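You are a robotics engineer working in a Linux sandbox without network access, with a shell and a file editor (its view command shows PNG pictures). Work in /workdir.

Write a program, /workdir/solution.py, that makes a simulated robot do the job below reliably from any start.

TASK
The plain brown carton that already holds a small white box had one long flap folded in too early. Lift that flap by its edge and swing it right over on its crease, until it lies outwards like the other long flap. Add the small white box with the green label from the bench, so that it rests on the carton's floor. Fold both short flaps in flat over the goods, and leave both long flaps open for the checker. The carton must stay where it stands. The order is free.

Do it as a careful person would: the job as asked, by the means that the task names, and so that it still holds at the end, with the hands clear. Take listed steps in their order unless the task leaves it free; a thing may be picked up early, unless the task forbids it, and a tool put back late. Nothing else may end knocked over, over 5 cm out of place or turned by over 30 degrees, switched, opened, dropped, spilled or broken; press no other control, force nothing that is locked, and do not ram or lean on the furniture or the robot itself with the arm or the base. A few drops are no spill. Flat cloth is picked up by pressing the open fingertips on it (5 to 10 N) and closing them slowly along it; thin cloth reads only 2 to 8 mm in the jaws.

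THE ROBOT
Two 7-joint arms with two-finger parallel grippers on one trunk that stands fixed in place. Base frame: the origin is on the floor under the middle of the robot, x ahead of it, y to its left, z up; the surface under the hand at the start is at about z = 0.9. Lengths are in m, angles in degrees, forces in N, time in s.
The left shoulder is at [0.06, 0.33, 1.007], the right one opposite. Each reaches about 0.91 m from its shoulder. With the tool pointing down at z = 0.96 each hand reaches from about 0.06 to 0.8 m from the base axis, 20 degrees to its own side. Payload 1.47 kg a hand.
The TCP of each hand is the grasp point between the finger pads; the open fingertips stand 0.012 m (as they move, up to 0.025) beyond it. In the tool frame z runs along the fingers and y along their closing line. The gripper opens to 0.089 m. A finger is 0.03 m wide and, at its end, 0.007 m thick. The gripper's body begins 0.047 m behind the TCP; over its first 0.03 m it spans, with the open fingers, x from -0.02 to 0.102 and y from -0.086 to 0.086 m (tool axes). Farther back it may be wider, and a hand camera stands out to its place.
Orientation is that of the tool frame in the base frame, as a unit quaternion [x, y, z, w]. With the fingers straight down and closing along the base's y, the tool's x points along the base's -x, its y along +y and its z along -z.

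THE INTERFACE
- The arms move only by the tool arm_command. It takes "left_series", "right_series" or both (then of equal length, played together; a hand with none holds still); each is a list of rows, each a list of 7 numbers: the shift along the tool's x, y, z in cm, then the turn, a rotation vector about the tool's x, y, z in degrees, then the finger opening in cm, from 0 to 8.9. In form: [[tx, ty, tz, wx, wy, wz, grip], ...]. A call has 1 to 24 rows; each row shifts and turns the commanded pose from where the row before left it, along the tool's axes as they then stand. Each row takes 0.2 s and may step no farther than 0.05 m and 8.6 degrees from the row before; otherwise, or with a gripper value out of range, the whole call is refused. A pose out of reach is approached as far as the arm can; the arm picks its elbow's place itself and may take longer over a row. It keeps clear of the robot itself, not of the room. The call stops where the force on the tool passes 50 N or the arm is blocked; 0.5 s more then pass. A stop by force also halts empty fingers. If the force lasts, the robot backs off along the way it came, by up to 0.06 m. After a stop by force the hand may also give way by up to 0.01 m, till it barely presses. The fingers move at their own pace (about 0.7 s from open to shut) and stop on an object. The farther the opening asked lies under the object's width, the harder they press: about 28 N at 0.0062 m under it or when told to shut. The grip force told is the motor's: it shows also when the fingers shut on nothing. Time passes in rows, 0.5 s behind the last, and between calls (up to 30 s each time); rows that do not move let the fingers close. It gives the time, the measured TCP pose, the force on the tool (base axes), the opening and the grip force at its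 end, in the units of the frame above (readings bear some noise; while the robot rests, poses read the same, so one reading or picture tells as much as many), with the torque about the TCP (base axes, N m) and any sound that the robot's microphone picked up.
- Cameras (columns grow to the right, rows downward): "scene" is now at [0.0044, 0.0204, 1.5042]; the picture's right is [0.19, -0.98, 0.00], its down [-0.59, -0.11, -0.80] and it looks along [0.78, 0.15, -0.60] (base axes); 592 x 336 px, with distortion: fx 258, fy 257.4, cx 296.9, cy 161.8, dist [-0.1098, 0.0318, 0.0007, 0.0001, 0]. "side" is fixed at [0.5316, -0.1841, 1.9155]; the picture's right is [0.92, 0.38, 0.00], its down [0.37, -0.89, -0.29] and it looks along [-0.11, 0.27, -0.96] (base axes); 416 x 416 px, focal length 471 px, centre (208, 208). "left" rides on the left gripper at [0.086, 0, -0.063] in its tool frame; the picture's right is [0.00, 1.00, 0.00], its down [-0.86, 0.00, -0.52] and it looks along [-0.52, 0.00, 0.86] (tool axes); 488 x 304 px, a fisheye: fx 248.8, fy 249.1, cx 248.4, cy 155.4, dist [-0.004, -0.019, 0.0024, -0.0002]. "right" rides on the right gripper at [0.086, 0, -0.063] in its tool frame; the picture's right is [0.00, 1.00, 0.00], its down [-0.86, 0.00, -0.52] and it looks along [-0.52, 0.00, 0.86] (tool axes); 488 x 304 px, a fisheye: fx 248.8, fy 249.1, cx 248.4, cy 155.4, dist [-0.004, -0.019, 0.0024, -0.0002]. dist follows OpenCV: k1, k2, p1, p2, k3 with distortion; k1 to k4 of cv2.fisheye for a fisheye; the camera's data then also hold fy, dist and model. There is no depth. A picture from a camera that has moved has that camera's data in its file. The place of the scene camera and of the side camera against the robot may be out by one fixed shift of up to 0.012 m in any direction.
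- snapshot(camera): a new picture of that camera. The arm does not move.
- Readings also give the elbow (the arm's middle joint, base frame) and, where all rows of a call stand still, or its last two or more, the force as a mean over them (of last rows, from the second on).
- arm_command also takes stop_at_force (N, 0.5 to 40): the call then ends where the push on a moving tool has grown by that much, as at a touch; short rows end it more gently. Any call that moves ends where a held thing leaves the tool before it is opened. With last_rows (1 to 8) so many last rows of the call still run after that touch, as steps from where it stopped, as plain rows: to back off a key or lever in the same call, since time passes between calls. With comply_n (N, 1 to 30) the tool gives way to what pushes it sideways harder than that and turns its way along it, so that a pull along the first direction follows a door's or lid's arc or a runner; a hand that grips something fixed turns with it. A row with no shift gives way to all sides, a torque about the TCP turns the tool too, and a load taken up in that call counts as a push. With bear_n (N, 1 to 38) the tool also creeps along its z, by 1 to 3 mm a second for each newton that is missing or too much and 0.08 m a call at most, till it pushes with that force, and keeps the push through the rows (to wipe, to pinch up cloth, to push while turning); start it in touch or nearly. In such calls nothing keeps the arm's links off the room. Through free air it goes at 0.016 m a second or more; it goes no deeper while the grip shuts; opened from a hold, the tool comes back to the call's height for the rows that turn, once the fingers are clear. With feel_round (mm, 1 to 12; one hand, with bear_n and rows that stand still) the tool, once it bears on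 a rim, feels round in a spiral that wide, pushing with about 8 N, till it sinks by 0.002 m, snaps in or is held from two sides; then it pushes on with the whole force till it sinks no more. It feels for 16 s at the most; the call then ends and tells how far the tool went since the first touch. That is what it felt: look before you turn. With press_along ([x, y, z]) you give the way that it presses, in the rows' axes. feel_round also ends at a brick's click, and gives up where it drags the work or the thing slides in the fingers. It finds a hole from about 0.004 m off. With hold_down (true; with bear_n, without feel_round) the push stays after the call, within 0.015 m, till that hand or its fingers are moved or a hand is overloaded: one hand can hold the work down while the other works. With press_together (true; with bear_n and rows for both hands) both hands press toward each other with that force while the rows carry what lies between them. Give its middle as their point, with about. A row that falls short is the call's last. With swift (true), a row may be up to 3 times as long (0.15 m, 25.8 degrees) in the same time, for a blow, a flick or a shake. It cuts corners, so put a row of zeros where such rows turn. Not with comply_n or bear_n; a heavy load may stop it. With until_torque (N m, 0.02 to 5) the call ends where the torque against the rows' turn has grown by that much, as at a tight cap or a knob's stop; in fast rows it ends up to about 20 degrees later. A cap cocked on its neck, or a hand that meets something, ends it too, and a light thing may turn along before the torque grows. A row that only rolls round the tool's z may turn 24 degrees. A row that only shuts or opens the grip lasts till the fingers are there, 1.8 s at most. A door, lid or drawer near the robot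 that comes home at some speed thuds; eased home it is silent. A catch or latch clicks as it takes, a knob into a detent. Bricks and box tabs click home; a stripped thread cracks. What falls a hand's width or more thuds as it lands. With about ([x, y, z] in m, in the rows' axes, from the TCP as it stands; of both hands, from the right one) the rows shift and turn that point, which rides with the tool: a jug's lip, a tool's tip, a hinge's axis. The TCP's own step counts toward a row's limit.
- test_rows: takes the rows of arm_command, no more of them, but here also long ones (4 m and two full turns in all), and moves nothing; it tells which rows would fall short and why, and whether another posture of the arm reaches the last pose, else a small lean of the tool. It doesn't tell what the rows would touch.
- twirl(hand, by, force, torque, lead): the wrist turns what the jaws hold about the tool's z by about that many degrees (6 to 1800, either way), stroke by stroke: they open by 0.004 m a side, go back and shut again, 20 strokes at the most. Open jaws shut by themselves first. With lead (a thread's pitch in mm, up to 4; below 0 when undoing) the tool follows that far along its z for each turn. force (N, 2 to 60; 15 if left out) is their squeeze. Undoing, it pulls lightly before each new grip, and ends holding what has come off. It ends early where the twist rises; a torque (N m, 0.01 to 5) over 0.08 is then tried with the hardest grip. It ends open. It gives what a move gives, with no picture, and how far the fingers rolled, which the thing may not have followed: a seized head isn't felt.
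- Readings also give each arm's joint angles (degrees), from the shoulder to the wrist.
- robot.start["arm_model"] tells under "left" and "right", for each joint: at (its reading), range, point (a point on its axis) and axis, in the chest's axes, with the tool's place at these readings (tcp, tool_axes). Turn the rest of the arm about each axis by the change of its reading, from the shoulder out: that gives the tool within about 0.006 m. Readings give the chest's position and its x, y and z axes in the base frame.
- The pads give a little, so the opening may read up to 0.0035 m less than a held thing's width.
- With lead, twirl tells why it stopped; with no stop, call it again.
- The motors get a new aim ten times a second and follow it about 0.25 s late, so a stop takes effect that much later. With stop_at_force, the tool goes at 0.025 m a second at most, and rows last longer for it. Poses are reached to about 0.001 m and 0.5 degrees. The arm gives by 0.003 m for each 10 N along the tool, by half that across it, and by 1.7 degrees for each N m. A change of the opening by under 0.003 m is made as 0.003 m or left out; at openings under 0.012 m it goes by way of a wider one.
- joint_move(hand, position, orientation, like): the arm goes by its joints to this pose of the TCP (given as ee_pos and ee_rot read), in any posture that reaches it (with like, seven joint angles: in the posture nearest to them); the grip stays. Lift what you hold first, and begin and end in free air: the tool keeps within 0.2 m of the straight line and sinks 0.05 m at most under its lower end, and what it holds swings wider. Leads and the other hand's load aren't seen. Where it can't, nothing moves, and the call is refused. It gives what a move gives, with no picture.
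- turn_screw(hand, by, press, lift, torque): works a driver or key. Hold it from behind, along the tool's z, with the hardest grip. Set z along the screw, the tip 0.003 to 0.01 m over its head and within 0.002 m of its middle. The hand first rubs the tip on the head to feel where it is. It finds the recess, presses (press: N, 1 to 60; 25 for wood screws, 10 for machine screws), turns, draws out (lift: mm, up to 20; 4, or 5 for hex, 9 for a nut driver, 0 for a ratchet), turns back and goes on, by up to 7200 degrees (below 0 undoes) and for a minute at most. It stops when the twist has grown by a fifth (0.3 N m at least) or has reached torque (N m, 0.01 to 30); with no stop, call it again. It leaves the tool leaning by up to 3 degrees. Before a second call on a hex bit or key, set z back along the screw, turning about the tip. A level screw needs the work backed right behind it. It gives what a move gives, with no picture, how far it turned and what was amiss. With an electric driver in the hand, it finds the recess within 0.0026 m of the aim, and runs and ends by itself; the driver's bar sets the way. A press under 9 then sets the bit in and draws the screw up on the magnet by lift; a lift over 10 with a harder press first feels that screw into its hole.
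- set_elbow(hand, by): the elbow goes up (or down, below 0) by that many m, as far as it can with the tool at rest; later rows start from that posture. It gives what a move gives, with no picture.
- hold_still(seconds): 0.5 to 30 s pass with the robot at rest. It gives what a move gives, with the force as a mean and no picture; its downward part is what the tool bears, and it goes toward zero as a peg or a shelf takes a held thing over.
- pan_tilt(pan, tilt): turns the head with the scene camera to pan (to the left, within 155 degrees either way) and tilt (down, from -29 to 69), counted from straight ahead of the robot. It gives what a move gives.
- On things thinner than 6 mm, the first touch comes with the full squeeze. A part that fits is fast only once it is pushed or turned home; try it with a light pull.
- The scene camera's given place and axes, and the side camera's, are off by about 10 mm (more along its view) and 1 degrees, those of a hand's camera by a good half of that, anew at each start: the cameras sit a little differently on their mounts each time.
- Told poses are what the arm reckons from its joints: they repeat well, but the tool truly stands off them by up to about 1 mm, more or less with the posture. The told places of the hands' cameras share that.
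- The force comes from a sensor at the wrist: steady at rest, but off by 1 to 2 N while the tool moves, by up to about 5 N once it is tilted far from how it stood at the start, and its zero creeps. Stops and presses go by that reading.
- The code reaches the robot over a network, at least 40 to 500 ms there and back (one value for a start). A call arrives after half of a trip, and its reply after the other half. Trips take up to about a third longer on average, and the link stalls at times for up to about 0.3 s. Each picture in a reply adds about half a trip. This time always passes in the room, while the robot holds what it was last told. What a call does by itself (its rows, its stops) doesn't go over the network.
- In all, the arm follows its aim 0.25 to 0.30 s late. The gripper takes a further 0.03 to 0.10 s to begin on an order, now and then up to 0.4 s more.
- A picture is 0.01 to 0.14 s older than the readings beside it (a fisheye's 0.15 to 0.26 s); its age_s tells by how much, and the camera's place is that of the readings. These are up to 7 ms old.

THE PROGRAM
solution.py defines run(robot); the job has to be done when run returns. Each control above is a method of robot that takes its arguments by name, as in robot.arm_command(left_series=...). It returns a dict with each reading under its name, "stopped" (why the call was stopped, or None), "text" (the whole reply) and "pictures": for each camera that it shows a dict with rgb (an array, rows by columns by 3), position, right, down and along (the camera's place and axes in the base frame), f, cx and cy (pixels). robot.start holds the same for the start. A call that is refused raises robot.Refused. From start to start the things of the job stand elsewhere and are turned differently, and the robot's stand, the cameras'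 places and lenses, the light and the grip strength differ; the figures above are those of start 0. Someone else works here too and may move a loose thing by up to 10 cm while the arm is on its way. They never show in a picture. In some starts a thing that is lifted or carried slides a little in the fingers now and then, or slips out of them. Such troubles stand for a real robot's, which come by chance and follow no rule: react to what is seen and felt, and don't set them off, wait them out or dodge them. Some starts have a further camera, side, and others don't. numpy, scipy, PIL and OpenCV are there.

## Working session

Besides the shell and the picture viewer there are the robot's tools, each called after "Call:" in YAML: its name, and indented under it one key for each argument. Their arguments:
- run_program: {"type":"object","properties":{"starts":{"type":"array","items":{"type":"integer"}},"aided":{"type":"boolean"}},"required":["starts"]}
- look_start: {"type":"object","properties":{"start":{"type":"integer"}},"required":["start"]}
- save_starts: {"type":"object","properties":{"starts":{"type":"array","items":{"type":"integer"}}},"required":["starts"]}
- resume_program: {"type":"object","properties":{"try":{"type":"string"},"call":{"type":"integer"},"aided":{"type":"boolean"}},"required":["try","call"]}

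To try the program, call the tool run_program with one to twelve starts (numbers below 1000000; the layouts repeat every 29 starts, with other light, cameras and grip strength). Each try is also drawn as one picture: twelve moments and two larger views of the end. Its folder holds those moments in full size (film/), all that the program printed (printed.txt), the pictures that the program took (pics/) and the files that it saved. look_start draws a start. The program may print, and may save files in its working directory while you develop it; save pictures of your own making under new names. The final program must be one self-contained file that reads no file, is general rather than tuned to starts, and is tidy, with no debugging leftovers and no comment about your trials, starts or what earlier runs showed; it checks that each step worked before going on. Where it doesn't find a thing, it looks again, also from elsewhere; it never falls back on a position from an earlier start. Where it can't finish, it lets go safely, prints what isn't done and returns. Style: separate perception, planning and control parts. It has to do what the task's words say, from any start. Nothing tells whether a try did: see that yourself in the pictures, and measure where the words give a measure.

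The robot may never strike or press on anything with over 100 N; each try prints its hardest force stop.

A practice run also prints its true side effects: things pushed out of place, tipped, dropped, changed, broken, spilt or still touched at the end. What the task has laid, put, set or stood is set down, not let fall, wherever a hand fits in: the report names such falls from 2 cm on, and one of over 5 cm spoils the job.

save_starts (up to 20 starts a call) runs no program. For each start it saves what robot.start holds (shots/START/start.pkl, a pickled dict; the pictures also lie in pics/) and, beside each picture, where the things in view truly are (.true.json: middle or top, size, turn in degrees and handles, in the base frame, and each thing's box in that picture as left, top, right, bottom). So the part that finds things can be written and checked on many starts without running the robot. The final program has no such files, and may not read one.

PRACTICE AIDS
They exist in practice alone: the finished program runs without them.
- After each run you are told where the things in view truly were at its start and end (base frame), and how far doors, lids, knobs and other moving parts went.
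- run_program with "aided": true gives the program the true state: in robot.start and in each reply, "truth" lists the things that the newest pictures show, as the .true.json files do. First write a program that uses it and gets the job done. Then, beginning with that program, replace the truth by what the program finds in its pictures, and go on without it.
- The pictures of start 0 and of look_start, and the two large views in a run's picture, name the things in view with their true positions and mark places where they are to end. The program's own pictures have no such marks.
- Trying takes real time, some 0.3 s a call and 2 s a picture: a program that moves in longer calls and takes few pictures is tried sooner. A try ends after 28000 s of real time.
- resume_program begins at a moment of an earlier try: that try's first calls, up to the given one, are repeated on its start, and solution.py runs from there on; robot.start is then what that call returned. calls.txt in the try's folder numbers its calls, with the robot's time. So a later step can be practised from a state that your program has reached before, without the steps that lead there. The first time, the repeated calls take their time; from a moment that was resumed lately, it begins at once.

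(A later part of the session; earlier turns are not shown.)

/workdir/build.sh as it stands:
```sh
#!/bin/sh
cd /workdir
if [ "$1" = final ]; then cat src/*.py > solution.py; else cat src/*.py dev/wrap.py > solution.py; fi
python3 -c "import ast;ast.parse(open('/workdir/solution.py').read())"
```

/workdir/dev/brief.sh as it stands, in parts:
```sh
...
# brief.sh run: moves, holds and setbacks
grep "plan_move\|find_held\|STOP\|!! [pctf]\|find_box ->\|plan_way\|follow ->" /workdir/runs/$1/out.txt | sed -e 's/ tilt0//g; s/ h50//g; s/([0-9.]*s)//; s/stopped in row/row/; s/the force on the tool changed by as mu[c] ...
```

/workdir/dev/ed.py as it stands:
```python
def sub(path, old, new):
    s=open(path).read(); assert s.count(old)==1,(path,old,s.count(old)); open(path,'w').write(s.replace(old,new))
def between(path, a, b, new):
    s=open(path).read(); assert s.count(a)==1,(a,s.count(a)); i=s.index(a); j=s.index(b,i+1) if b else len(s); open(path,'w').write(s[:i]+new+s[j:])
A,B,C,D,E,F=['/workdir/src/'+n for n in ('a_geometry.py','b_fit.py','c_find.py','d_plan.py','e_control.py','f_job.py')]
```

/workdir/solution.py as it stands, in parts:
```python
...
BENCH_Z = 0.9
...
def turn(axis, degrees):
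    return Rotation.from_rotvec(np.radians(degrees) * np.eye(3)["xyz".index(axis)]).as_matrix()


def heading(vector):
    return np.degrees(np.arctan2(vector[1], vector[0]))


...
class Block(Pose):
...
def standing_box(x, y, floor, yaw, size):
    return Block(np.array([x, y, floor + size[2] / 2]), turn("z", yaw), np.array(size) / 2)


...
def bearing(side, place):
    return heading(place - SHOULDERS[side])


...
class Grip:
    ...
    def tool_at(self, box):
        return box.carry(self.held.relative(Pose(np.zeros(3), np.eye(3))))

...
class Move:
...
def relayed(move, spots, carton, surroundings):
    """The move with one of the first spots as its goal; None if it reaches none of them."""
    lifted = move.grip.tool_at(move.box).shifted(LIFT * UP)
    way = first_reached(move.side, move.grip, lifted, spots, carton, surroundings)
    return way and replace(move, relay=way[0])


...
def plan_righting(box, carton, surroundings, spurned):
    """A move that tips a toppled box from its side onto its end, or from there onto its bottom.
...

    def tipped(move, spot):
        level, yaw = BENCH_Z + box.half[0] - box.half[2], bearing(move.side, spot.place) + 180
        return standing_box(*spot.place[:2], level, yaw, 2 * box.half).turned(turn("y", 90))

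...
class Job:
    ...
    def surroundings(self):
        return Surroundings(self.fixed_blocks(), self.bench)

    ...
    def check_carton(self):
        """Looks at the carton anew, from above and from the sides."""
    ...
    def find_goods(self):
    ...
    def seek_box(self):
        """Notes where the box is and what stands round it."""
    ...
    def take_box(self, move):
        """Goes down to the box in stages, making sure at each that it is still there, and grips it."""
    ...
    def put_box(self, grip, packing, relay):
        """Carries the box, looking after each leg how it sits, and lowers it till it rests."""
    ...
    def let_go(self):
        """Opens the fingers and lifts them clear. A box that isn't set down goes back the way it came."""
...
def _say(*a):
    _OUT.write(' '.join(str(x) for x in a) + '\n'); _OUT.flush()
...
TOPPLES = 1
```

```bash
cd /workdir; sed -n '/seek_box/,$p' runs/016_start0/out.txt | cut -c1-220 | head -70
```

```text
#48 t77 > seek_box
  #48 find_boxes -> [[0.737, Box([0.3156, 0.423, 0.925] y130 tilt0 h50)], [0.736, Box([0.3156, 0.423, 0.925] y130 tilt0 h50)], [0.736, Box([0.3156, 0.423, 0.925] y130 tilt0 h50)]..21] (3.9s)  TRUE [0.317, 0.426, 0.925] y
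  #48 t77 > inspect [0.316, 0.423, 0.925]
      #51 elbow left [-0.061, 0.345, 1.2778] -15.6 None
      #58 find_boxes -> [[0.899, Box([0.3163, 0.4245, 0.925] y130 tilt0 h50)], [0.461, Box([0.3139, 0.4263, 0.9325] y118 tilt0 h65)], [0.394, Box([0.2003, 0.4441, 0.9325] y-0 tilt0 h65)]..21] (1.0s)  TRUE [0.317, 0.426, 
    #58 find_box -> [0.899, Box([0.3163, 0.4245, 0.925] y130 tilt0 h50)] (1.0s)
#58 plan_righting -> Move(left Grip([0.0147, 0.0, 0.014] z[0.59, 0.0, -0.81] o0.089 c3.0) P([0.314, 0.427, 0.945] y130 z[-0.38, 0.45, -0.81]) relay=Box([0.388, 0.764, 0.945] y-127 tilt90 h50)) (3.1s)
#58 t102 > take_box Move(left Grip([0.0147, 0.0, 0.014] z[0.59, 0.0, -0.81] o0.089 c3.0) P([0.314, 0.427, 0.945] y130 z[-0.38, 0.45, -0.81]) relay=Box([0.388, 0.764, 0.945] y-127 tilt90 h50))
  #62 track_box -> [0.857, Box([0.3156, 0.4251, 0.925] y130 tilt0 h50)] (0.0s)  TRUE [0.317, 0.426, 0.925] y129.0 tilt0
  #65 track_box -> [0.243, Box([0.306, 0.433, 0.925] y146 tilt0 h50)] (0.3s)  TRUE [0.305, 0.355, 0.925] y131.0 tilt0
  !! take_box: the box was moved
#66 t122 > let_go
#66 t122 > check_carton
  #82 read_flaps -> Carton([0.5293, -0.0798] 0.2 [180.0, 180.6, 124.0, 123.8]) (2.5s)
  fit_carton Carton([0.5293, -0.0798] 0.2 [180.9, 180.6, 123.3, 123.8])
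  #82 carton_support -> 0.896 (0.0s)
  #82 carton_support -> 0.896 (0.0s)
#82 t145 > seek_box
  #82 t145 > inspect [0.316, 0.424, 0.925]
      #90 elbow left [-0.1939, 0.266, 1.1491] 7.6 None
      #92 find_boxes -> [[0.840, Box([0.3047, 0.354, 0.925] y131 tilt0 h50)], [0.838, Box([0.3047, 0.354, 0.925] y131 tilt0 h50)], [0.489, Box([0.3101, 0.3608, 0.9325] y130 tilt0 h65)]..21] (1.0s)  TRUE [0.305, 0.355, 0.
    #92 find_box -> [0.840, Box([0.3047, 0.354, 0.925] y131 tilt0 h50)] (1.0s)
#92 plan_move -> Move(left Grip([0.0, 0.0, 0.0187] z[0.0, 0.0, -1.0] o0.089 c0.0) P([0.305, 0.354, 0.944] y131 z[0.0, 0.0, -1.0]) relay=None) (4.0s)
#92 t165 > take_box Move(left Grip([0.0, 0.0, 0.0187] z[0.0, 0.0, -1.0] o0.089 c0.0) P([0.305, 0.354, 0.944] y131 z[0.0, 0.0, -1.0]) relay=None)
  #96 track_box -> [0.908, Box([0.3041, 0.353, 0.925] y131 tilt0 h50)] (0.0s)  TRUE [0.305, 0.355, 0.925] y131.0 tilt0
  #99 track_box -> [0.855, Box([0.3039, 0.3534, 0.925] y131 tilt0 h50)] (0.1s)  TRUE [0.305, 0.355, 0.925] y131.0 tilt0
  #102 track_box -> [0.899, Box([0.3039, 0.354, 0.925] y131 tilt0 h50)] (0.1s)  TRUE [0.305, 0.355, 0.925] y131.0 tilt0
#104 t191 > put_box Grip([-0.0005, -0.0004, 0.0187] z[0.0, 0.0, -1.0] o0.089 c0.0) Packing None
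  #106 find_held -> Box([0.3027, 0.3534, 0.9328] y131 tilt0 h50) (0.1s)  TRUE [0.305, 0.353, 0.934] y131.0 tilt1
  #106 plan_way -> [Box([0.5291, -0.0258, 0.929] y60 tilt0 h50), [P([0.304, 0.353, 0.954] y131 z[-0.0, -0.0, -1.0]), P([0.304, 0.353, 0.954] y131 z[-0.0, -0.0, -1.0]), P([0.304, 0.353, 0.978] y131 z[-0.0, -0.0, -1.0])..2
  #109 find_held -> Box([0.3267, 0.3131, 0.9567] y123 tilt0 h50) (0.1s)  TRUE [0.328, 0.313, 0.958] y124.0 tilt0
  #112 find_held -> Box([0.3739, 0.2333, 0.9576] y109 tilt1 h50) (0.0s)  TRUE [0.375, 0.233, 0.959] y109.0 tilt1
  #115 find_held -> Box([0.3864, 0.2149, 1.0284] y105 tilt0 h50) (0.0s)  TRUE [0.387, 0.214, 1.03] y105.0 tilt0
  #118 find_held -> Box([0.4102, 0.1731, 1.0291] y97 tilt1 h50) (0.0s)  TRUE [0.411, 0.172, 1.03] y98.0 tilt1
  #121 find_held -> Box([0.4215, 0.154, 1.1247] y94 tilt0 h50) (0.1s)  TRUE [0.422, 0.153, 1.126] y94.0 tilt0
  #124 find_held -> Box([0.4702, 0.0737, 1.1252] y79 tilt0 h50) (0.0s)  TRUE [0.471, 0.073, 1.126] y79.0 tilt0
  #127 find_held -> Box([0.5053, 0.0137, 1.1254] y68 tilt1 h50) (0.1s)  TRUE [0.505, 0.013, 1.126] y68.0 tilt1
  #130 find_held -> Box([0.5294, -0.0264, 1.0656] y60 tilt0 h50) (0.1s)  TRUE [0.53, -0.027, 1.066] y61.0 tilt0
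      #133 STOP left stopped in row 13 (left hand): the force on the tool changed by as muc [0.5291, -0.0263, 0.9489] [-0.1, 0.1, -0.2] 0.0639 []
  #133 follow -> False (0.0s)P([0.529, -0.026, 0.949] y61 z[0.0, -0.0, -1.0]) wanted P([0.529, -0.026, 0.942] y60 z[0.0, 0.0, -1.0])
  #135 find_held -> Box([0.5301, -0.0254, 0.9282] y60 tilt1 h50) (6.3s)  TRUE [0.53, -0.027, 0.929] y60.0 tilt1
#135 t228 > let_go
#137 t239 > seek_box
  #137 t239 > inspect [0.53, -0.025, 0.928]
      #147 find_boxes -> [[0.777, Box([0.5288, -0.0262, 0.929] y61 tilt0 h50)], [0.776, Box([0.5288, -0.0262, 0.929] y61 tilt0 h50)], [0.776, Box([0.5288, -0.0262, 0.929] y61 tilt0 h50)]..15] (0.7s)  TRUE [0.53, -0.027, 
      #147 track_box -> [0.809, Box([0.5281, -0.0268, 0.934] y62 tilt6 h50)] (0.0s)  TRUE [0.53, -0.027, 0.929] y60.0 tilt0
      #147 track_box -> [0.810, Box([0.5281, -0.0268, 0.934] y62 tilt6 h50)] (0.0s)  TRUE [0.53, -0.027, 0.929] y60.0 tilt0
      #147 track_box -> [0.809, Box([0.5281, -0.0268, 0.934] y62 tilt6 h50)] (0.0s)  TRUE [0.53, -0.027, 0.929] y60.0 tilt0
    #147 find_box -> [0.777, Box([0.5288, -0.0262, 0.929] y61 tilt0 h50)] (0.8s)
  #147 t257 > swing left 1.500
  #157 t284 > swing right 1.500
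  #166 t307 > check_carton
    #181 read_flaps -> Carton([0.5293, -0.0798] 0.2 [180.9, 180.6, 1.5, 1.5]) (3.3s)
    fit_carton Carton([0.5293, -0.0801] 0.2 [181.6, 181.1, 1.4, 1.4])
    #181 carton_support -> 0.885 (0.0s)
    #181 carton_support -> 0.885 (0.0s)
#181 t325 > let_go
end t 324.9 calls 182 cpu 43
```

```bash
cd /workdir; cat > /tmp/e.py <<'E'
exec(open('/workdir/dev/ed.py').read())
between(D,'''    def tipped(move, spot):''',None,'''    def tipped(move):
        level, yaw = BENCH_Z + box.half[0] - box.half[2], heading(move.box.axes[:, 0])
        for spot, by in product(spots, (0, 45, -45, 90, -90)):
            yield standing_box(*spot.place[:2], level, yaw + by, 2 * box.half).turned(turn("y", 90))

    def turned(move):
        return (replace(spot, axes=turn("z", bearing(move.side, spot.place) + 90)) for spot in spots)

    for candidates, goals in ((filter(tips, moves), tipped), (moves, turned)):
        for move in islice(candidates, 6):
            move = relayed(move, goals(move), carton, surroundings)
            if move:
                return move
    return None
''')
E
python3 /tmp/e.py; cat > dev/topple.py <<'E'

# ===== dev: topple the box first
_add = Job.add_box
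def _topple(self):
    if not hasattr(self, 'left_'): self.left_ = TOPPLES; self.find_goods()
    if self.left_:
        while self.left_:
            self.seek_box()
            box = self.box
            if box.half.argmin() == 0:
                box = Block(box.place, box.axes @ turn('z', 90), box.half[[1, 0, 2]])
            move = plan_righting(box, self.carton, self.surroundings(), self.spurned)
            self.spurned.append(move.grip.tool_at(move.box))
            self.put_box(self.take_box(move), None, move.relay); self.let_go()
            self.left_ -= abs(move.relay.axes[2, 2]) < 0.5
        self.check_carton()
        self.spurned = []
        _say('==== toppled')
    _add(self)
Job.add_box = _topple
E
./build.sh; cat dev/topple.py >> solution.py; echo "TOPPLES = 1" >> solution.py
```

```text
(no output)
```

Call:
run_program:
  starts: [0,11]
  aided: true

```text
start 0: the program ran to its end; ended at 415 s after 238 calls; force stops 0; side effects: none; picture: runs/017_start0/film.png
truly, at the start (base frame, m): order box long back flap middle [0.576, -0.08, 1.023], turned to 21.6 degrees (shut 0.0, open 190.0); box of cable clips middle [0.317, 0.426, 0.925], turned 129.0 degrees; order box inside top [0.53, -0.08, 0.904], turned -90.0 degrees; order box short left flap middle [0.53, 0.061, 1.036], turned to 125.0 degrees (shut 0.0, open 190.0); order box short right flap middle [0.53, -0.221, 1.036], turned to 125.0 degrees (shut 0.0, open 190.0); order box long front flap middle [0.407, -0.08, 1.007], turned to 180.5 degrees (shut 0.0, open 190.0); box of wood screws middle [0.53, -0.14, 0.934], turned -90.0 degrees; order box middle [0.53, -0.08, 0.953], turned -90.0 degrees; tape gun middle [0.638, -0.386, 0.933], turned -112.0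 degrees
truly, at the end (base frame, m): order box long back flap middle [0.653, -0.08, 1.007], turned to 180.7 degrees (shut 0.0, open 190.0); box of cable clips middle [0.531, -0.026, 0.929], turned 120.0 degrees; order box inside top [0.53, -0.08, 0.904], turned -90.0 degrees; order box short left flap middle [0.53, -0.002, 1.005], turned to 2.3 degrees (shut 0.0, open 190.0); order box short right flap middle [0.53, -0.158, 1.004], turned to 1.3 degrees (shut 0.0, open 190.0); order box long front flap middle [0.407, -0.08, 1.007], turned to 181.0 degrees (shut 0.0, open 190.0); staple gun lever middle [0.548, 0.456, 1.032], turned to -0.0 degrees (shut 0.0, open 22.0); staple gun magazine slider middle [0.529, 0.334, 0.916], slid to 0.0 (shut 0.0, open 0.09); box of wood screws middle [0.53, -0.14, 0.934], turned -90.0 degrees; staple gun middle [0.545, 0.436, 0.961], turned -99.0 degrees; order box middle [0.53, -0.08, 0.953], turned -90.0 degrees; stretch film dispenser middle [0.669, 0.263, 0.936], turned -52.0 degrees; tape gun middle [0.638, -0.386, 0.933], turned -112.0 degrees
truly, parts that move: order box long back flap turns from 0 (shut) to 190 (open) degrees: 21.6 at the start, 21.6 to 180.7 on the way, 180.7 at the end; order box short left flap turns from 0 (shut) to 190 (open) degrees: 125 at the start, 2.3 to 125.1 on the way, 2.3 at the end; order box short right flap turns from 0 (shut) to 190 (open) degrees: 125 at the start, 1.3 to 125.2 on the way, 1.3 at the end; order box long front flap turns from 0 (shut) to 190 (open) degrees: 180.5 at the start, 180.5 to 181 on the way, 181 at the end; staple gun lever turns from 0 (shut) to 22 (open) degrees: -0 at the start, -0 to -0 on the way, -0 at the end; staple gun magazine slider slides from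 0 (shut) to 90 (open) mm: 0 at the start, 0 to 0 on the way, 0 at the end; tape gun tape roll turns from 0 (shut) to 360 (open) degrees: 0.1 at the start, 0.1 to 0.1 on the way, 0.1 at the end; tape gun pressure roller turns from 0 (shut) to 360 (open) degrees: -0 at the start, -0 to -0 on the way, -0 at the end
Done.

start 11: the program ran to its end; ended at 713 s after 384 calls; force stops 0; side effects: none; picture: runs/017_start11/film.png
truly, at the start (base frame, m): order box long back flap middle [0.576, -0.08, 1.023], turned to 21.6 degrees (shut 0.0, open 190.0); box of cable clips middle [0.312, 0.27, 0.925], turned -5.0 degrees; order box inside top [0.53, -0.08, 0.904], turned -90.0 degrees; order box short left flap middle [0.53, 0.061, 1.036], turned to 125.0 degrees (shut 0.0, open 190.0); order box short right flap middle [0.53, -0.221, 1.036], turned to 125.0 degrees (shut 0.0, open 190.0); order box long front flap middle [0.407, -0.08, 1.007], turned to 180.5 degrees (shut 0.0, open 190.0); tape gun middle [0.638, -0.386, 0.933], turned -112.0 degrees; box of wood screws middle [0.53, -0.14, 0.934], turned -90.0 degrees; tape gun tape roll middle [0.498, -0.538, 0.928], turned to 0.1 degrees (shut 0.0, open 360.0); tape gun pressure roller middle [0.653, -0.454, 0.936], turned to -0.0 degrees (shut 0.0, open 360.0); order box middle [0.53, -0.08, 0.953], turned -90.0 degrees; tape gun middle [0.426, -0.599, 0.933], turned -86.0 degrees; staple gun magazine slider middle [0.529, 0.334, 0.916], slid to 0.0 (shut 0.0, open 0.09); staple gun lever middle [0.548, 0.456, 1.032], turned to -0.0 degrees (shut 0.0, open 22.0); tape gun tape roll middle [0.729, -0.363, 0.928], turned to 0.1 degrees (shut 0.0, open 360.0); stretch film dispenser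 middle [0.669, 0.263, 0.936], turned -52.0 degrees
truly, at the end (base frame, m): order box long back flap middle [0.653, -0.08, 1.008], turned to 180.1 degrees (shut 0.0, open 190.0); box of cable clips middle [0.53, -0.026, 0.929], turned -120.0 degrees; order box inside top [0.53, -0.08, 0.904], turned -90.0 degrees; order box short left flap middle [0.53, -0.002, 1.004], turned to 1.6 degrees (shut 0.0, open 190.0); order box short right flap middle [0.53, -0.158, 1.004], turned to 1.7 degrees (shut 0.0, open 190.0); order box long front flap middle [0.407, -0.08, 1.007], turned to 181.0 degrees (shut 0.0, open 190.0); staple gun lever middle [0.548, 0.456, 1.032], turned to -0.0 degrees (shut 0.0, open 22.0); staple gun magazine slider middle [0.529, 0.334, 0.916], slid to 0.0 (shut 0.0, open 0.09); box of wood screws middle [0.53, -0.14, 0.934], turned -90.0 degrees; staple gun middle [0.545, 0.436, 0.961], turned -99.0 degrees; order box middle [0.53, -0.08, 0.953], turned -90.0 degrees; stretch film dispenser middle [0.669, 0.263, 0.936], turned -52.0 degrees; tape gun middle [0.638, -0.386, 0.933], turned -112.0 degrees
truly, parts that move: order box long back flap turns from 0 (shut) to 190 (open) degrees: 21.6 at the start, 21.6 to 180.1 on the way, 180.1 at the end; order box short left flap turns from 0 (shut) to 190 (open) degrees: 125 at the start, 1.6 to 125.1 on the way, 1.6 at the end; order box short right flap turns from 0 (shut) to 190 (open) degrees: 125 at the start, 1.7 to 125.1 on the way, 1.7 at the end; order box long front flap turns from 0 (shut) to 190 (open) degrees: 180.5 at the start, 180.5 to 181 on the way, 181 at the end; tape gun tape roll turns from 0 (shut) to 360 (open) degrees: 0.1 at the start, 0.1 to 0.1 on the way, 0.1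 at the end; tape gun pressure roller turns from 0 (shut) to 360 (open) degrees: -0 at the start, -0 to -0 on the way, -0 at the end; staple gun magazine slider slides from 0 (shut) to 90 (open) mm: 0 at the start, 0 to 0 on the way, 0 at the end; staple gun lever turns from 0 (shut) to 22 (open) degrees: -0 at the start, -0 to -0 on the way, -0 at the end
Trying again: the box slipped out of the fingers.
Trying again: the box was moved.
Trying again: the box slipped out of the fingers.
Done.
```

```bash
cd /workdir; for r in 017_start0 017_start11; do grep "plan_move\|plan_right\|find_held\|STOP\|!! [pctf]\|find_box ->\|plan_way\|follow ->\|====" runs/$r/out.txt | sed -e 's/ tilt0//g; s/([0-9.]*s)//; s/stopped in row/row/; s/the force on the tool changed by as mu[c]*/force/; s/  */ /g; s/Box(//g; s/find_held ->/H/; s/, \[P(.*//; s/ -> / /' | cut -c1-210; echo; done
```

```text
 #58 find_box [0.875, [0.3161, 0.4245, 0.925] y130 h50)] 
#58 plan_righting Move(left Grip([0.0147, 0.0, 0.014] z[0.59, 0.0, -0.81] o0.089 c3.0) P([0.314, 0.427, 0.945] y130 z[-0.38, 0.45, -0.81]) relay=[0.34, 0.428, 0.945] y130 tilt90 h50)) 
 #72 H [0.3148, 0.4237, 0.9348] y129 h50) TRUE [0.316, 0.425, 0.934] y129.0 tilt1
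 #72 plan_way [[0.34, 0.428, 0.945] y130 tilt90 h50)
 #75 H [0.3147, 0.4239, 0.9705] y129 h50) TRUE [0.316, 0.425, 0.97] y129.0 tilt1
 #78 H [0.3302, 0.422, 0.9789] y130 tilt46 h50) TRUE [0.332, 0.423, 0.98] y129.0 tilt45
 #81 H [0.341, 0.4272, 0.9727] y-29 tilt90 h50) TRUE [0.342, 0.428, 0.975] y91.0 tilt90
 #83 STOP left row 12 (left hand): force [0.3276, 0.445, 0.9405] [0.6, 1.1, 0.5] 0.0639 []
 #83 follow False P([0.328, 0.445, 0.94] y130 z[0.52, -0.62, -0.59]) wanted P([0.328, 0.445, 0.935] y130 z[0.52, -0.61, -0.6])
 #85 H [0.3399, 0.4286, 0.9435] y-53 tilt89 h50) TRUE [0.341, 0.43, 0.945] y130.0 tilt90
==== toppled
 #112 find_box [0.921, [0.34, 0.4285, 0.945] y130 h90)] 
#112 plan_righting Move(left Grip([0.0167, 0.0, 0.0372] z[0.59, 0.0, -0.81] o0.089 c4.5) P([0.335, 0.435, 0.985] y-50 z[0.37, -0.45, -0.81]) relay=[0.34, 0.428, 0.925] y-50 tilt90 h90)) 
 #128 H [0.3417, 0.4268, 0.9558] y-50 tilt1 h90) TRUE [0.341, 0.428, 0.956] y-175.0 tilt90
 #128 plan_way [[0.34, 0.428, 0.925] y-50 tilt90 h90)
 #132 H [0.3378, 0.4296, 0.9755] y-50 tilt30 h90) TRUE [0.337, 0.432, 0.976] y131.0 tilt60
 #135 H [0.3362, 0.4313, 0.9738] y-51 tilt60 h90) TRUE [0.336, 0.433, 0.976] y130.0 tilt30
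 #138 H [0.3411, 0.4276, 0.9544] y112 tilt90 h90) TRUE [0.341, 0.429, 0.957] y130.0 tilt1
 #140 STOP left row 13 (left hand): force [0.3647, 0.3979, 0.9336] [-0.8, 0.3, -2.4] 0.0639 []
 #140 follow False P([0.365, 0.398, 0.934] y-52 z[-0.51, 0.62, -0.59]) wanted P([0.365, 0.398, 0.927] y-52 z[-0.51, 0.62, -0.6])
 #142 H [0.3399, 0.4277, 0.924] y119 tilt90 h90) TRUE [0.34, 0.429, 0.926] y129.0 tilt1
 #152 find_box [0.868, [0.3393, 0.427, 0.925] y130 h50)] 
#152 plan_move Move(left Grip([0.0, 0.0, 0.0187] z[0.0, 0.0, -1.0] o0.089 c0.0) P([0.339, 0.427, 0.944] y130 z[0.0, 0.0, -1.0]) relay=None) 
 #167 H [0.3377, 0.4265, 0.9338] y129 h50) TRUE [0.339, 0.427, 0.935] y129.0 tilt1
 #167 plan_way [[0.5293, -0.0259, 0.929] y120 h50)
 #170 H [0.3652, 0.3617, 0.9574] y128 tilt1 h50) TRUE [0.367, 0.362, 0.959] y128.0 tilt1
 #173 H [0.4019, 0.276, 0.9568] y127 tilt1 h50) TRUE [0.403, 0.276, 0.958] y127.0 tilt1
 #176 H [0.4292, 0.2116, 0.9574] y125 h50) TRUE [0.431, 0.211, 0.959] y125.0 tilt1
 #179 H [0.437, 0.1903, 1.0893] y125 h50) TRUE [0.439, 0.19, 1.09] y125.0 tilt1
 #182 H [0.465, 0.1246, 1.1253] y123 h50) TRUE [0.467, 0.124, 1.126] y123.0 tilt1
 #185 H [0.5115, 0.0176, 1.1252] y121 h50) TRUE [0.513, 0.017, 1.126] y122.0 tilt1
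 #188 H [0.5294, -0.0265, 1.0654] y121 tilt1 h50) TRUE [0.531, -0.027, 1.067] y120.0 tilt1
 #191 STOP left row 13 (left hand): force [0.53, -0.0252, 0.9484] [-0.1, 0.3, 0.1] 0.0639 []
 #191 follow False P([0.53, -0.025, 0.948] y120 z[0.0, 0.01, -1.0]) wanted P([0.53, -0.025, 0.941] y120 z[0.0, 0.01, -1.0])
 #193 H [0.5294, -0.025, 0.9279] y120 tilt1 h50) TRUE [0.531, -0.026, 0.929] y120.0
 #205 find_box [0.769, [0.5309, -0.0248, 0.929] y120 h50)] 

 #58 find_box [0.868, [0.312, 0.2689, 0.925] y175 h50)] 
#58 plan_righting Move(left Grip([0.0147, 0.0, 0.014] z[0.59, 0.0, -0.81] o0.089 c3.0) P([0.308, 0.269, 0.945] y175 z[-0.59, 0.06, -0.81]) relay=[0.34, 0.26, 0.945] y-95 tilt90 h50)) 
 #72 H [0.3112, 0.2683, 0.9368] y175 h50) TRUE [0.311, 0.269, 0.936] y-5.0
 #72 plan_way [[0.34, 0.26, 0.945] y-95 tilt90 h50)
 #75 H [0.3205, 0.2649, 0.9719] y-171 tilt14 h50) TRUE [0.321, 0.266, 0.971] y9.0 tilt14
 #78 H [0.3344, 0.2644, 0.9773] y-144 tilt41 h50) TRUE [0.335, 0.267, 0.977] y36.0 tilt41
 #81 H [0.3384, 0.2641, 0.982] y-124 tilt63 h50) TRUE [0.339, 0.266, 0.983] y56.0 tilt62
 #84 H [0.3399, 0.26, 0.9749] y119 tilt90 h50) TRUE [0.34, 0.262, 0.975] y-57.0 tilt90
 #86 STOP left row 11 (left hand): force [0.338, 0.2409, 0.9424] [0.3, 0.2, 0.4] 0.064 []
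 #86 follow False P([0.338, 0.241, 0.942] y-95 z[0.07, 0.81, -0.59]) wanted P([0.338, 0.241, 0.935] y-95 z[0.07, 0.8, -0.59])
 #88 H [0.3406, 0.2597, 0.9437] y116 tilt90 h50) TRUE [0.34, 0.262, 0.945] y-59.0 tilt90
==== toppled
 #118 find_box [0.956, [0.3392, 0.261, 0.945] y85 h90)] 
#118 plan_righting Move(left Grip([0.0167, 0.0, 0.0372] z[0.59, 0.0, -0.81] o0.089 c4.5) P([0.338, 0.253, 0.985] y85 z[0.05, 0.59, -0.81]) relay=[0.34, 0.26, 0.925] y85 tilt90 h90)) 
 #133 H [0.3399, 0.2628, 0.9555] y85 h90) TRUE [0.339, 0.263, 0.954] y11.0 tilt90
 #133 plan_way [[0.34, 0.26, 0.925] y85 tilt90 h90)
 #136 H [0.3398, 0.2636, 0.9863] y85 tilt1 h90) TRUE [0.339, 0.263, 0.985] y42.0 tilt90
 #137 STOP left row 7 (left hand): the held thing left the tool; the comman [0.3416, 0.2755, 1.0256] [0.3, 0.5, 0.6] 0.0528 []
 #137 follow False P([0.342, 0.276, 1.026] y85 z[-0.02, -0.16, -0.99]) wanted P([0.342, 0.284, 1.002] y85 z[-0.04, -0.4, -0.91])
 !! put_box: the box slipped out of the fingers
 #165 find_box [0.950, [0.3378, 0.238, 0.945] y85 h90)] 
#165 plan_righting Move(left Grip([0.0167, 0.0, 0.0372] z[0.59, 0.0, -0.81] o0.089 c4.5) P([0.337, 0.23, 0.985] y85 z[0.05, 0.59, -0.81]) relay=[0.34, 0.236, 0.925] y85 tilt90 h90)) 
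 #180 H [0.3386, 0.2394, 0.9575] y85 h90) TRUE [0.338, 0.24, 0.956] y80.0 tilt90
 #180 plan_way [[0.34, 0.236, 0.925] y85 tilt90 h90)
 #183 H [0.3395, 0.2336, 0.9757] y85 tilt30 h90) TRUE [0.339, 0.233, 0.975] y85.0 tilt60
 #186 H [0.3378, 0.2323, 0.9706] y86 tilt60 h90) TRUE [0.337, 0.231, 0.972] y85.0 tilt33
 #186 plan_way [[0.34, 0.236, 0.925] y85 tilt90 h90)
 #189 H [0.3387, 0.2325, 0.9663] y85 tilt74 h90) TRUE [0.338, 0.232, 0.969] y85.0 tilt18
 #193 H [0.3401, 0.2355, 0.9546] y95 tilt89 h90) TRUE [0.34, 0.236, 0.957] y85.0 tilt3
 #195 STOP left row 12 (left hand): force [0.3439, 0.2774, 0.9364] [-0.5, 0.5, 1.2] 0.064 []
 #195 follow False P([0.344, 0.277, 0.936] y86 z[-0.07, -0.82, -0.57]) wanted P([0.344, 0.277, 0.929] y86 z[-0.07, -0.82, -0.57])
 #197 H [0.3404, 0.2371, 0.9245] y-39 tilt90 h90) TRUE [0.34, 0.237, 0.926] y85.0 tilt2
 #206 find_box [0.847, [0.3398, 0.2364, 0.925] y85 h50)] 
#206 plan_move Move(right Grip([0.0, 0.0, 0.0187] z[0.0, 0.0, -1.0] o0.089 c0.0) P([0.34, 0.236, 0.944] y-95 z[0.0, 0.0, -1.0]) relay=None) 
 !! take_box: the box was moved
 #242 find_box [0.867, [0.3114, 0.2851, 0.925] y84 h50)] 
#242 plan_move Move(left Grip([0.0, 0.0, 0.0187] z[0.0, 0.0, -1.0] o0.089 c0.0) P([0.311, 0.285, 0.944] y84 z[0.0, 0.0, -1.0]) relay=None) 
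 #256 H [0.3119, 0.2862, 0.9357] y84 h50) TRUE [0.311, 0.285, 0.937] y85.0
 #256 plan_way [[0.5303, -0.0258, 0.929] y120 h50)
 #257 STOP left row 5 (left hand): the held thing left the tool; the comman [0.3378, 0.2492, 0.9781] [0.6, 0.2, 0.9] 0.0528 []
 #257 follow False P([0.338, 0.249, 0.978] y89 z[-0.01, 0.0, -1.0]) wanted P([0.337, 0.249, 0.978] y89 z[-0.0, -0.0, -1.0])
 !! put_box: the box slipped out of the fingers
 #287 find_box [0.817, [0.3122, 0.2845, 0.925] y85 h50)] 
#287 plan_move Move(left Grip([0.0, 0.0, 0.0187] z[0.0, 0.0, -1.0] o0.089 c0.0) P([0.312, 0.284, 0.944] y-95 z[0.0, 0.0, -1.0]) relay=None) 
 #303 H [0.3138, 0.2837, 0.9343] y-95 h50) TRUE [0.313, 0.286, 0.935] y85.0
 #303 plan_way [[0.5302, -0.0259, 0.929] y60 h50)
 #306 H [0.3355, 0.2522, 0.9574] y-115 h50) TRUE [0.335, 0.255, 0.958] y64.0
 #309 H [0.3634, 0.2108, 0.9575] y-143 h50) TRUE [0.364, 0.213, 0.958] y37.0
 #312 H [0.3863, 0.1797, 0.9575] y-164 h50) TRUE [0.387, 0.181, 0.959] y16.0
 #315 H [0.4005, 0.1587, 0.9823] y-177 tilt1 h50) TRUE [0.401, 0.16, 0.983] y3.0 tilt1
 #318 H [0.3999, 0.1599, 1.1135] y-177 tilt1 h50) TRUE [0.401, 0.161, 1.115] y3.0 tilt1
 #321 H [0.4293, 0.1178, 1.1255] y155 tilt1 h50) TRUE [0.43, 0.118, 1.127] y-25.0
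 #324 H [0.4576, 0.0763, 1.1257] y128 tilt1 h50) TRUE [0.458, 0.076, 1.127] y-52.0 tilt1
 #327 H [0.4883, 0.036, 1.1257] y101 tilt1 h50) TRUE [0.488, 0.035, 1.127] y-79.0
 #330 H [0.5096, 0.0043, 1.1137] y80 tilt1 h50) TRUE [0.509, 0.004, 1.115] y-100.0
 #333 H [0.5308, -0.0268, 1.0655] y59 h50) TRUE [0.53, -0.027, 1.067] y-121.0
 #336 STOP left row 14 (left hand): force [0.5305, -0.026, 0.9477] [0.1, 0.2, 0.0] 0.064 []
 #336 follow False P([0.53, -0.026, 0.948] y59 z[-0.01, 0.0, -1.0]) wanted P([0.53, -0.026, 0.941] y60 z[-0.0, 0.01, -1.0])
 #338 H [0.5312, -0.0255, 0.9278] y60 h50) TRUE [0.53, -0.027, 0.929] y-120.0
 #350 find_box [0.827, [0.5298, -0.0259, 0.929] y60 h50)] 
```

```bash
cd /workdir; ./build.sh; cat dev/topple.py >> solution.py; echo "TOPPLES = 2" >> solution.py; cat > dev/tb.sh <<'E'
#!/bin/sh
grep "plan_move\|plan_right\|STOP\|!! [pctf]\|find_box ->\|====\|Traceback\|Error" /workdir/runs/$1/out.txt | sed -e 's/ tilt0//g; s/([0-9.]*s)//; s/stopped in row/row/; s/the force on the tool changed by as mu[c]*/force/; s/  */ /g; s/Box(//g; s/find_held ->/H/; s/, \[P(.*//; s/ -> / /' | cut -c1-210
E
chmod +x dev/tb.sh
```

```text
(no output)
```

Call:
run_program:
  starts: [0,12]
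  aided: true

```text
start 0: the program ran to its end; ended at 949 s after 530 calls; force stops 0; side effects: none; picture: runs/018_start0/film.png
truly, at the start (base frame, m): order box long back flap middle [0.576, -0.08, 1.023], turned to 21.6 degrees (shut 0.0, open 190.0); box of cable clips middle [0.317, 0.426, 0.925], turned 129.0 degrees; order box inside top [0.53, -0.08, 0.904], turned -90.0 degrees; order box short left flap middle [0.53, 0.061, 1.036], turned to 125.0 degrees (shut 0.0, open 190.0); order box short right flap middle [0.53, -0.221, 1.036], turned to 125.0 degrees (shut 0.0, open 190.0); order box long front flap middle [0.407, -0.08, 1.007], turned to 180.5 degrees (shut 0.0, open 190.0); box of wood screws middle [0.53, -0.14, 0.934], turned -90.0 degrees; order box middle [0.53, -0.08, 0.953], turned -90.0 degrees; tape gun middle [0.638, -0.386, 0.933], turned -112.0 degrees
truly, at the end (base frame, m): order box long back flap middle [0.653, -0.08, 1.007], turned to 181.0 degrees (shut 0.0, open 190.0); box of cable clips middle [0.529, -0.027, 0.929], turned -120.0 degrees; order box inside top [0.53, -0.08, 0.904], turned -90.0 degrees; order box short left flap middle [0.53, -0.002, 1.004], turned to 2.1 degrees (shut 0.0, open 190.0); order box short right flap middle [0.53, -0.158, 1.004], turned to 2.1 degrees (shut 0.0, open 190.0); order box long front flap middle [0.407, -0.08, 1.007], turned to 181.0 degrees (shut 0.0, open 190.0); staple gun lever middle [0.548, 0.456, 1.032], turned to -0.0 degrees (shut 0.0, open 22.0); staple gun magazine slider middle [0.529, 0.334, 0.916], slid to 0.0 (shut 0.0, open 0.09); box of wood screws middle [0.53, -0.14, 0.934], turned -90.0 degrees; staple gun middle [0.545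, 0.436, 0.961], turned -99.0 degrees; order box middle [0.53, -0.08, 0.953], turned -90.0 degrees; stretch film dispenser middle [0.669, 0.263, 0.936], turned -52.0 degrees; tape gun middle [0.638, -0.386, 0.933], turned -112.0 degrees
truly, parts that move: order box long back flap turns from 0 (shut) to 190 (open) degrees: 21.6 at the start, 21.6 to 181 on the way, 181 at the end; order box short left flap turns from 0 (shut) to 190 (open) degrees: 125 at the start, 2.1 to 125.1 on the way, 2.1 at the end; order box short right flap turns from 0 (shut) to 190 (open) degrees: 125 at the start, 2.1 to 125.2 on the way, 2.1 at the end; order box long front flap turns from 0 (shut) to 190 (open) degrees: 180.5 at the start, 180.5 to 181 on the way, 181 at the end; staple gun lever turns from 0 (shut) to 22 (open) degrees: -0 at the start, -0 to -0 on the way, -0 at the end; staple gun magazine slider slides from 0 (shut) to 90 (open) mm: 0 at the start, 0 to 0 on the way, 0 at the end; tape gun tape roll turns from 0 (shut) to 360 (open) degrees: 0.1 at the start, 0.1 to 0.1 on the way, 0.1 at the end; tape gun pressure roller turns from 0 (shut) to 360 (open) degrees: -0 at the start, -0 to -0 on the way, -0 at the end
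Trying again: the box was moved.
Trying again: the box was moved.
Trying again: the box was moved.
Trying again: the box was moved.
Done.

start 12: the program ran to its end; ended at 1476 s after 810 calls; force stops 0; side effects: none; picture: runs/018_start12/film.png
truly, at the start (base frame, m): order box long back flap middle [0.576, -0.13, 1.023], turned to 21.6 degrees (shut 0.0, open 190.0); box of cable clips middle [0.292, 0.379, 0.925], turned 109.0 degrees; order box inside top [0.53, -0.13, 0.904], turned -90.0 degrees; order box short left flap middle [0.53, 0.011, 1.036], turned to 125.0 degrees (shut 0.0, open 190.0); order box short right flap middle [0.53, -0.271, 1.036], turned to 125.0 degrees (shut 0.0, open 190.0); order box long front flap middle [0.407, -0.13, 1.007], turned to 180.5 degrees (shut 0.0, open 190.0); staple gun magazine slider middle [0.529, 0.284, 0.916], slid to 0.0 (shut 0.0, open 0.09); staple gun lever middle [0.548, 0.406, 1.032], turned to -0.0 degrees (shut 0.0, open 22.0); box of wood screws middle [0.53, -0.19, 0.934], turned -90.0 degrees; stretch film dispenser middle [0.669, 0.213, 0.936], turned -52.0 degrees; order box middle [0.53, -0.13, 0.953], turned -90.0 degrees; staple gun middle [0.545, 0.386, 0.961], turned -99.0 degrees; tape gun tape roll middle [0.498, -0.588, 0.928], turned to 0.1 degrees (shut 0.0, open 360.0); tape gun middle [0.638, -0.436, 0.933], turned -112.0 degrees; tape gun middle [0.426, -0.649, 0.933], turned -86.0 degrees
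truly, at the end (base frame, m): order box long back flap middle [0.653, -0.13, 1.008], turned to 180.2 degrees (shut 0.0, open 190.0); box of cable clips middle [0.524, -0.076, 0.929], turned -52.0 degrees; order box short left flap middle [0.53, -0.052, 1.005], turned to 2.5 degrees (shut 0.0, open 190.0); order box short right flap middle [0.53, -0.208, 1.004], turned to 1.3 degrees (shut 0.0, open 190.0); order box long front flap middle [0.407, -0.13, 1.007], turned to 180.9 degrees (shut 0.0, open 190.0); staple gun lever middle [0.548, 0.406, 1.032], turned to -0.0 degrees (shut 0.0, open 22.0); box of wood screws middle [0.53, -0.19, 0.934], turned -90.0 degrees; staple gun middle [0.545, 0.386, 0.961], turned -99.0 degrees; staple gun magazine slider middle [0.529, 0.284, 0.916], slid to 0.0 (shut 0.0, open 0.09); order box middle [0.53, -0.13, 0.953], turned -90.0 degrees; stretch film dispenser middle [0.669, 0.213, 0.936], turned -52.0 degrees; tape gun middle [0.638, -0.436, 0.933], turned -112.0 degrees
truly, parts that move: order box long back flap turns from 0 (shut) to 190 (open) degrees: 21.6 at the start, 21.6 to 180.2 on the way, 180.2 at the end; order box short left flap turns from 0 (shut) to 190 (open) degrees: 125 at the start, 2.5 to 125.1 on the way, 2.5 at the end; order box short right flap turns from 0 (shut) to 190 (open) degrees: 125 at the start, 1.3 to 125.1 on the way, 1.3 at the end; order box long front flap turns from 0 (shut) to 190 (open) degrees: 180.5 at the start, 180.5 to 180.9 on the way, 180.9 at the end; staple gun magazine slider slides from 0 (shut) to 90 (open) mm: 0 at the start, 0 to 0 on the way, 0 at the end; staple gun lever turns from 0 (shut) to 22 (open) degrees: -0 at the start, -0 to -0 on the way, -0 at the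 end; tape gun tape roll turns from 0 (shut) to 360 (open) degrees: 0.1 at the start, 0.1 to 0.1 on the way, 0.1 at the end; tape gun pressure roller turns from 0 (shut) to 360 (open) degrees: -0 at the start, -0 to -0 on the way, -0 at the end
Trying again: the box was moved.
Trying again: the box was moved.
Trying again: the box was moved.
Trying again: the box was moved.
Done.
```

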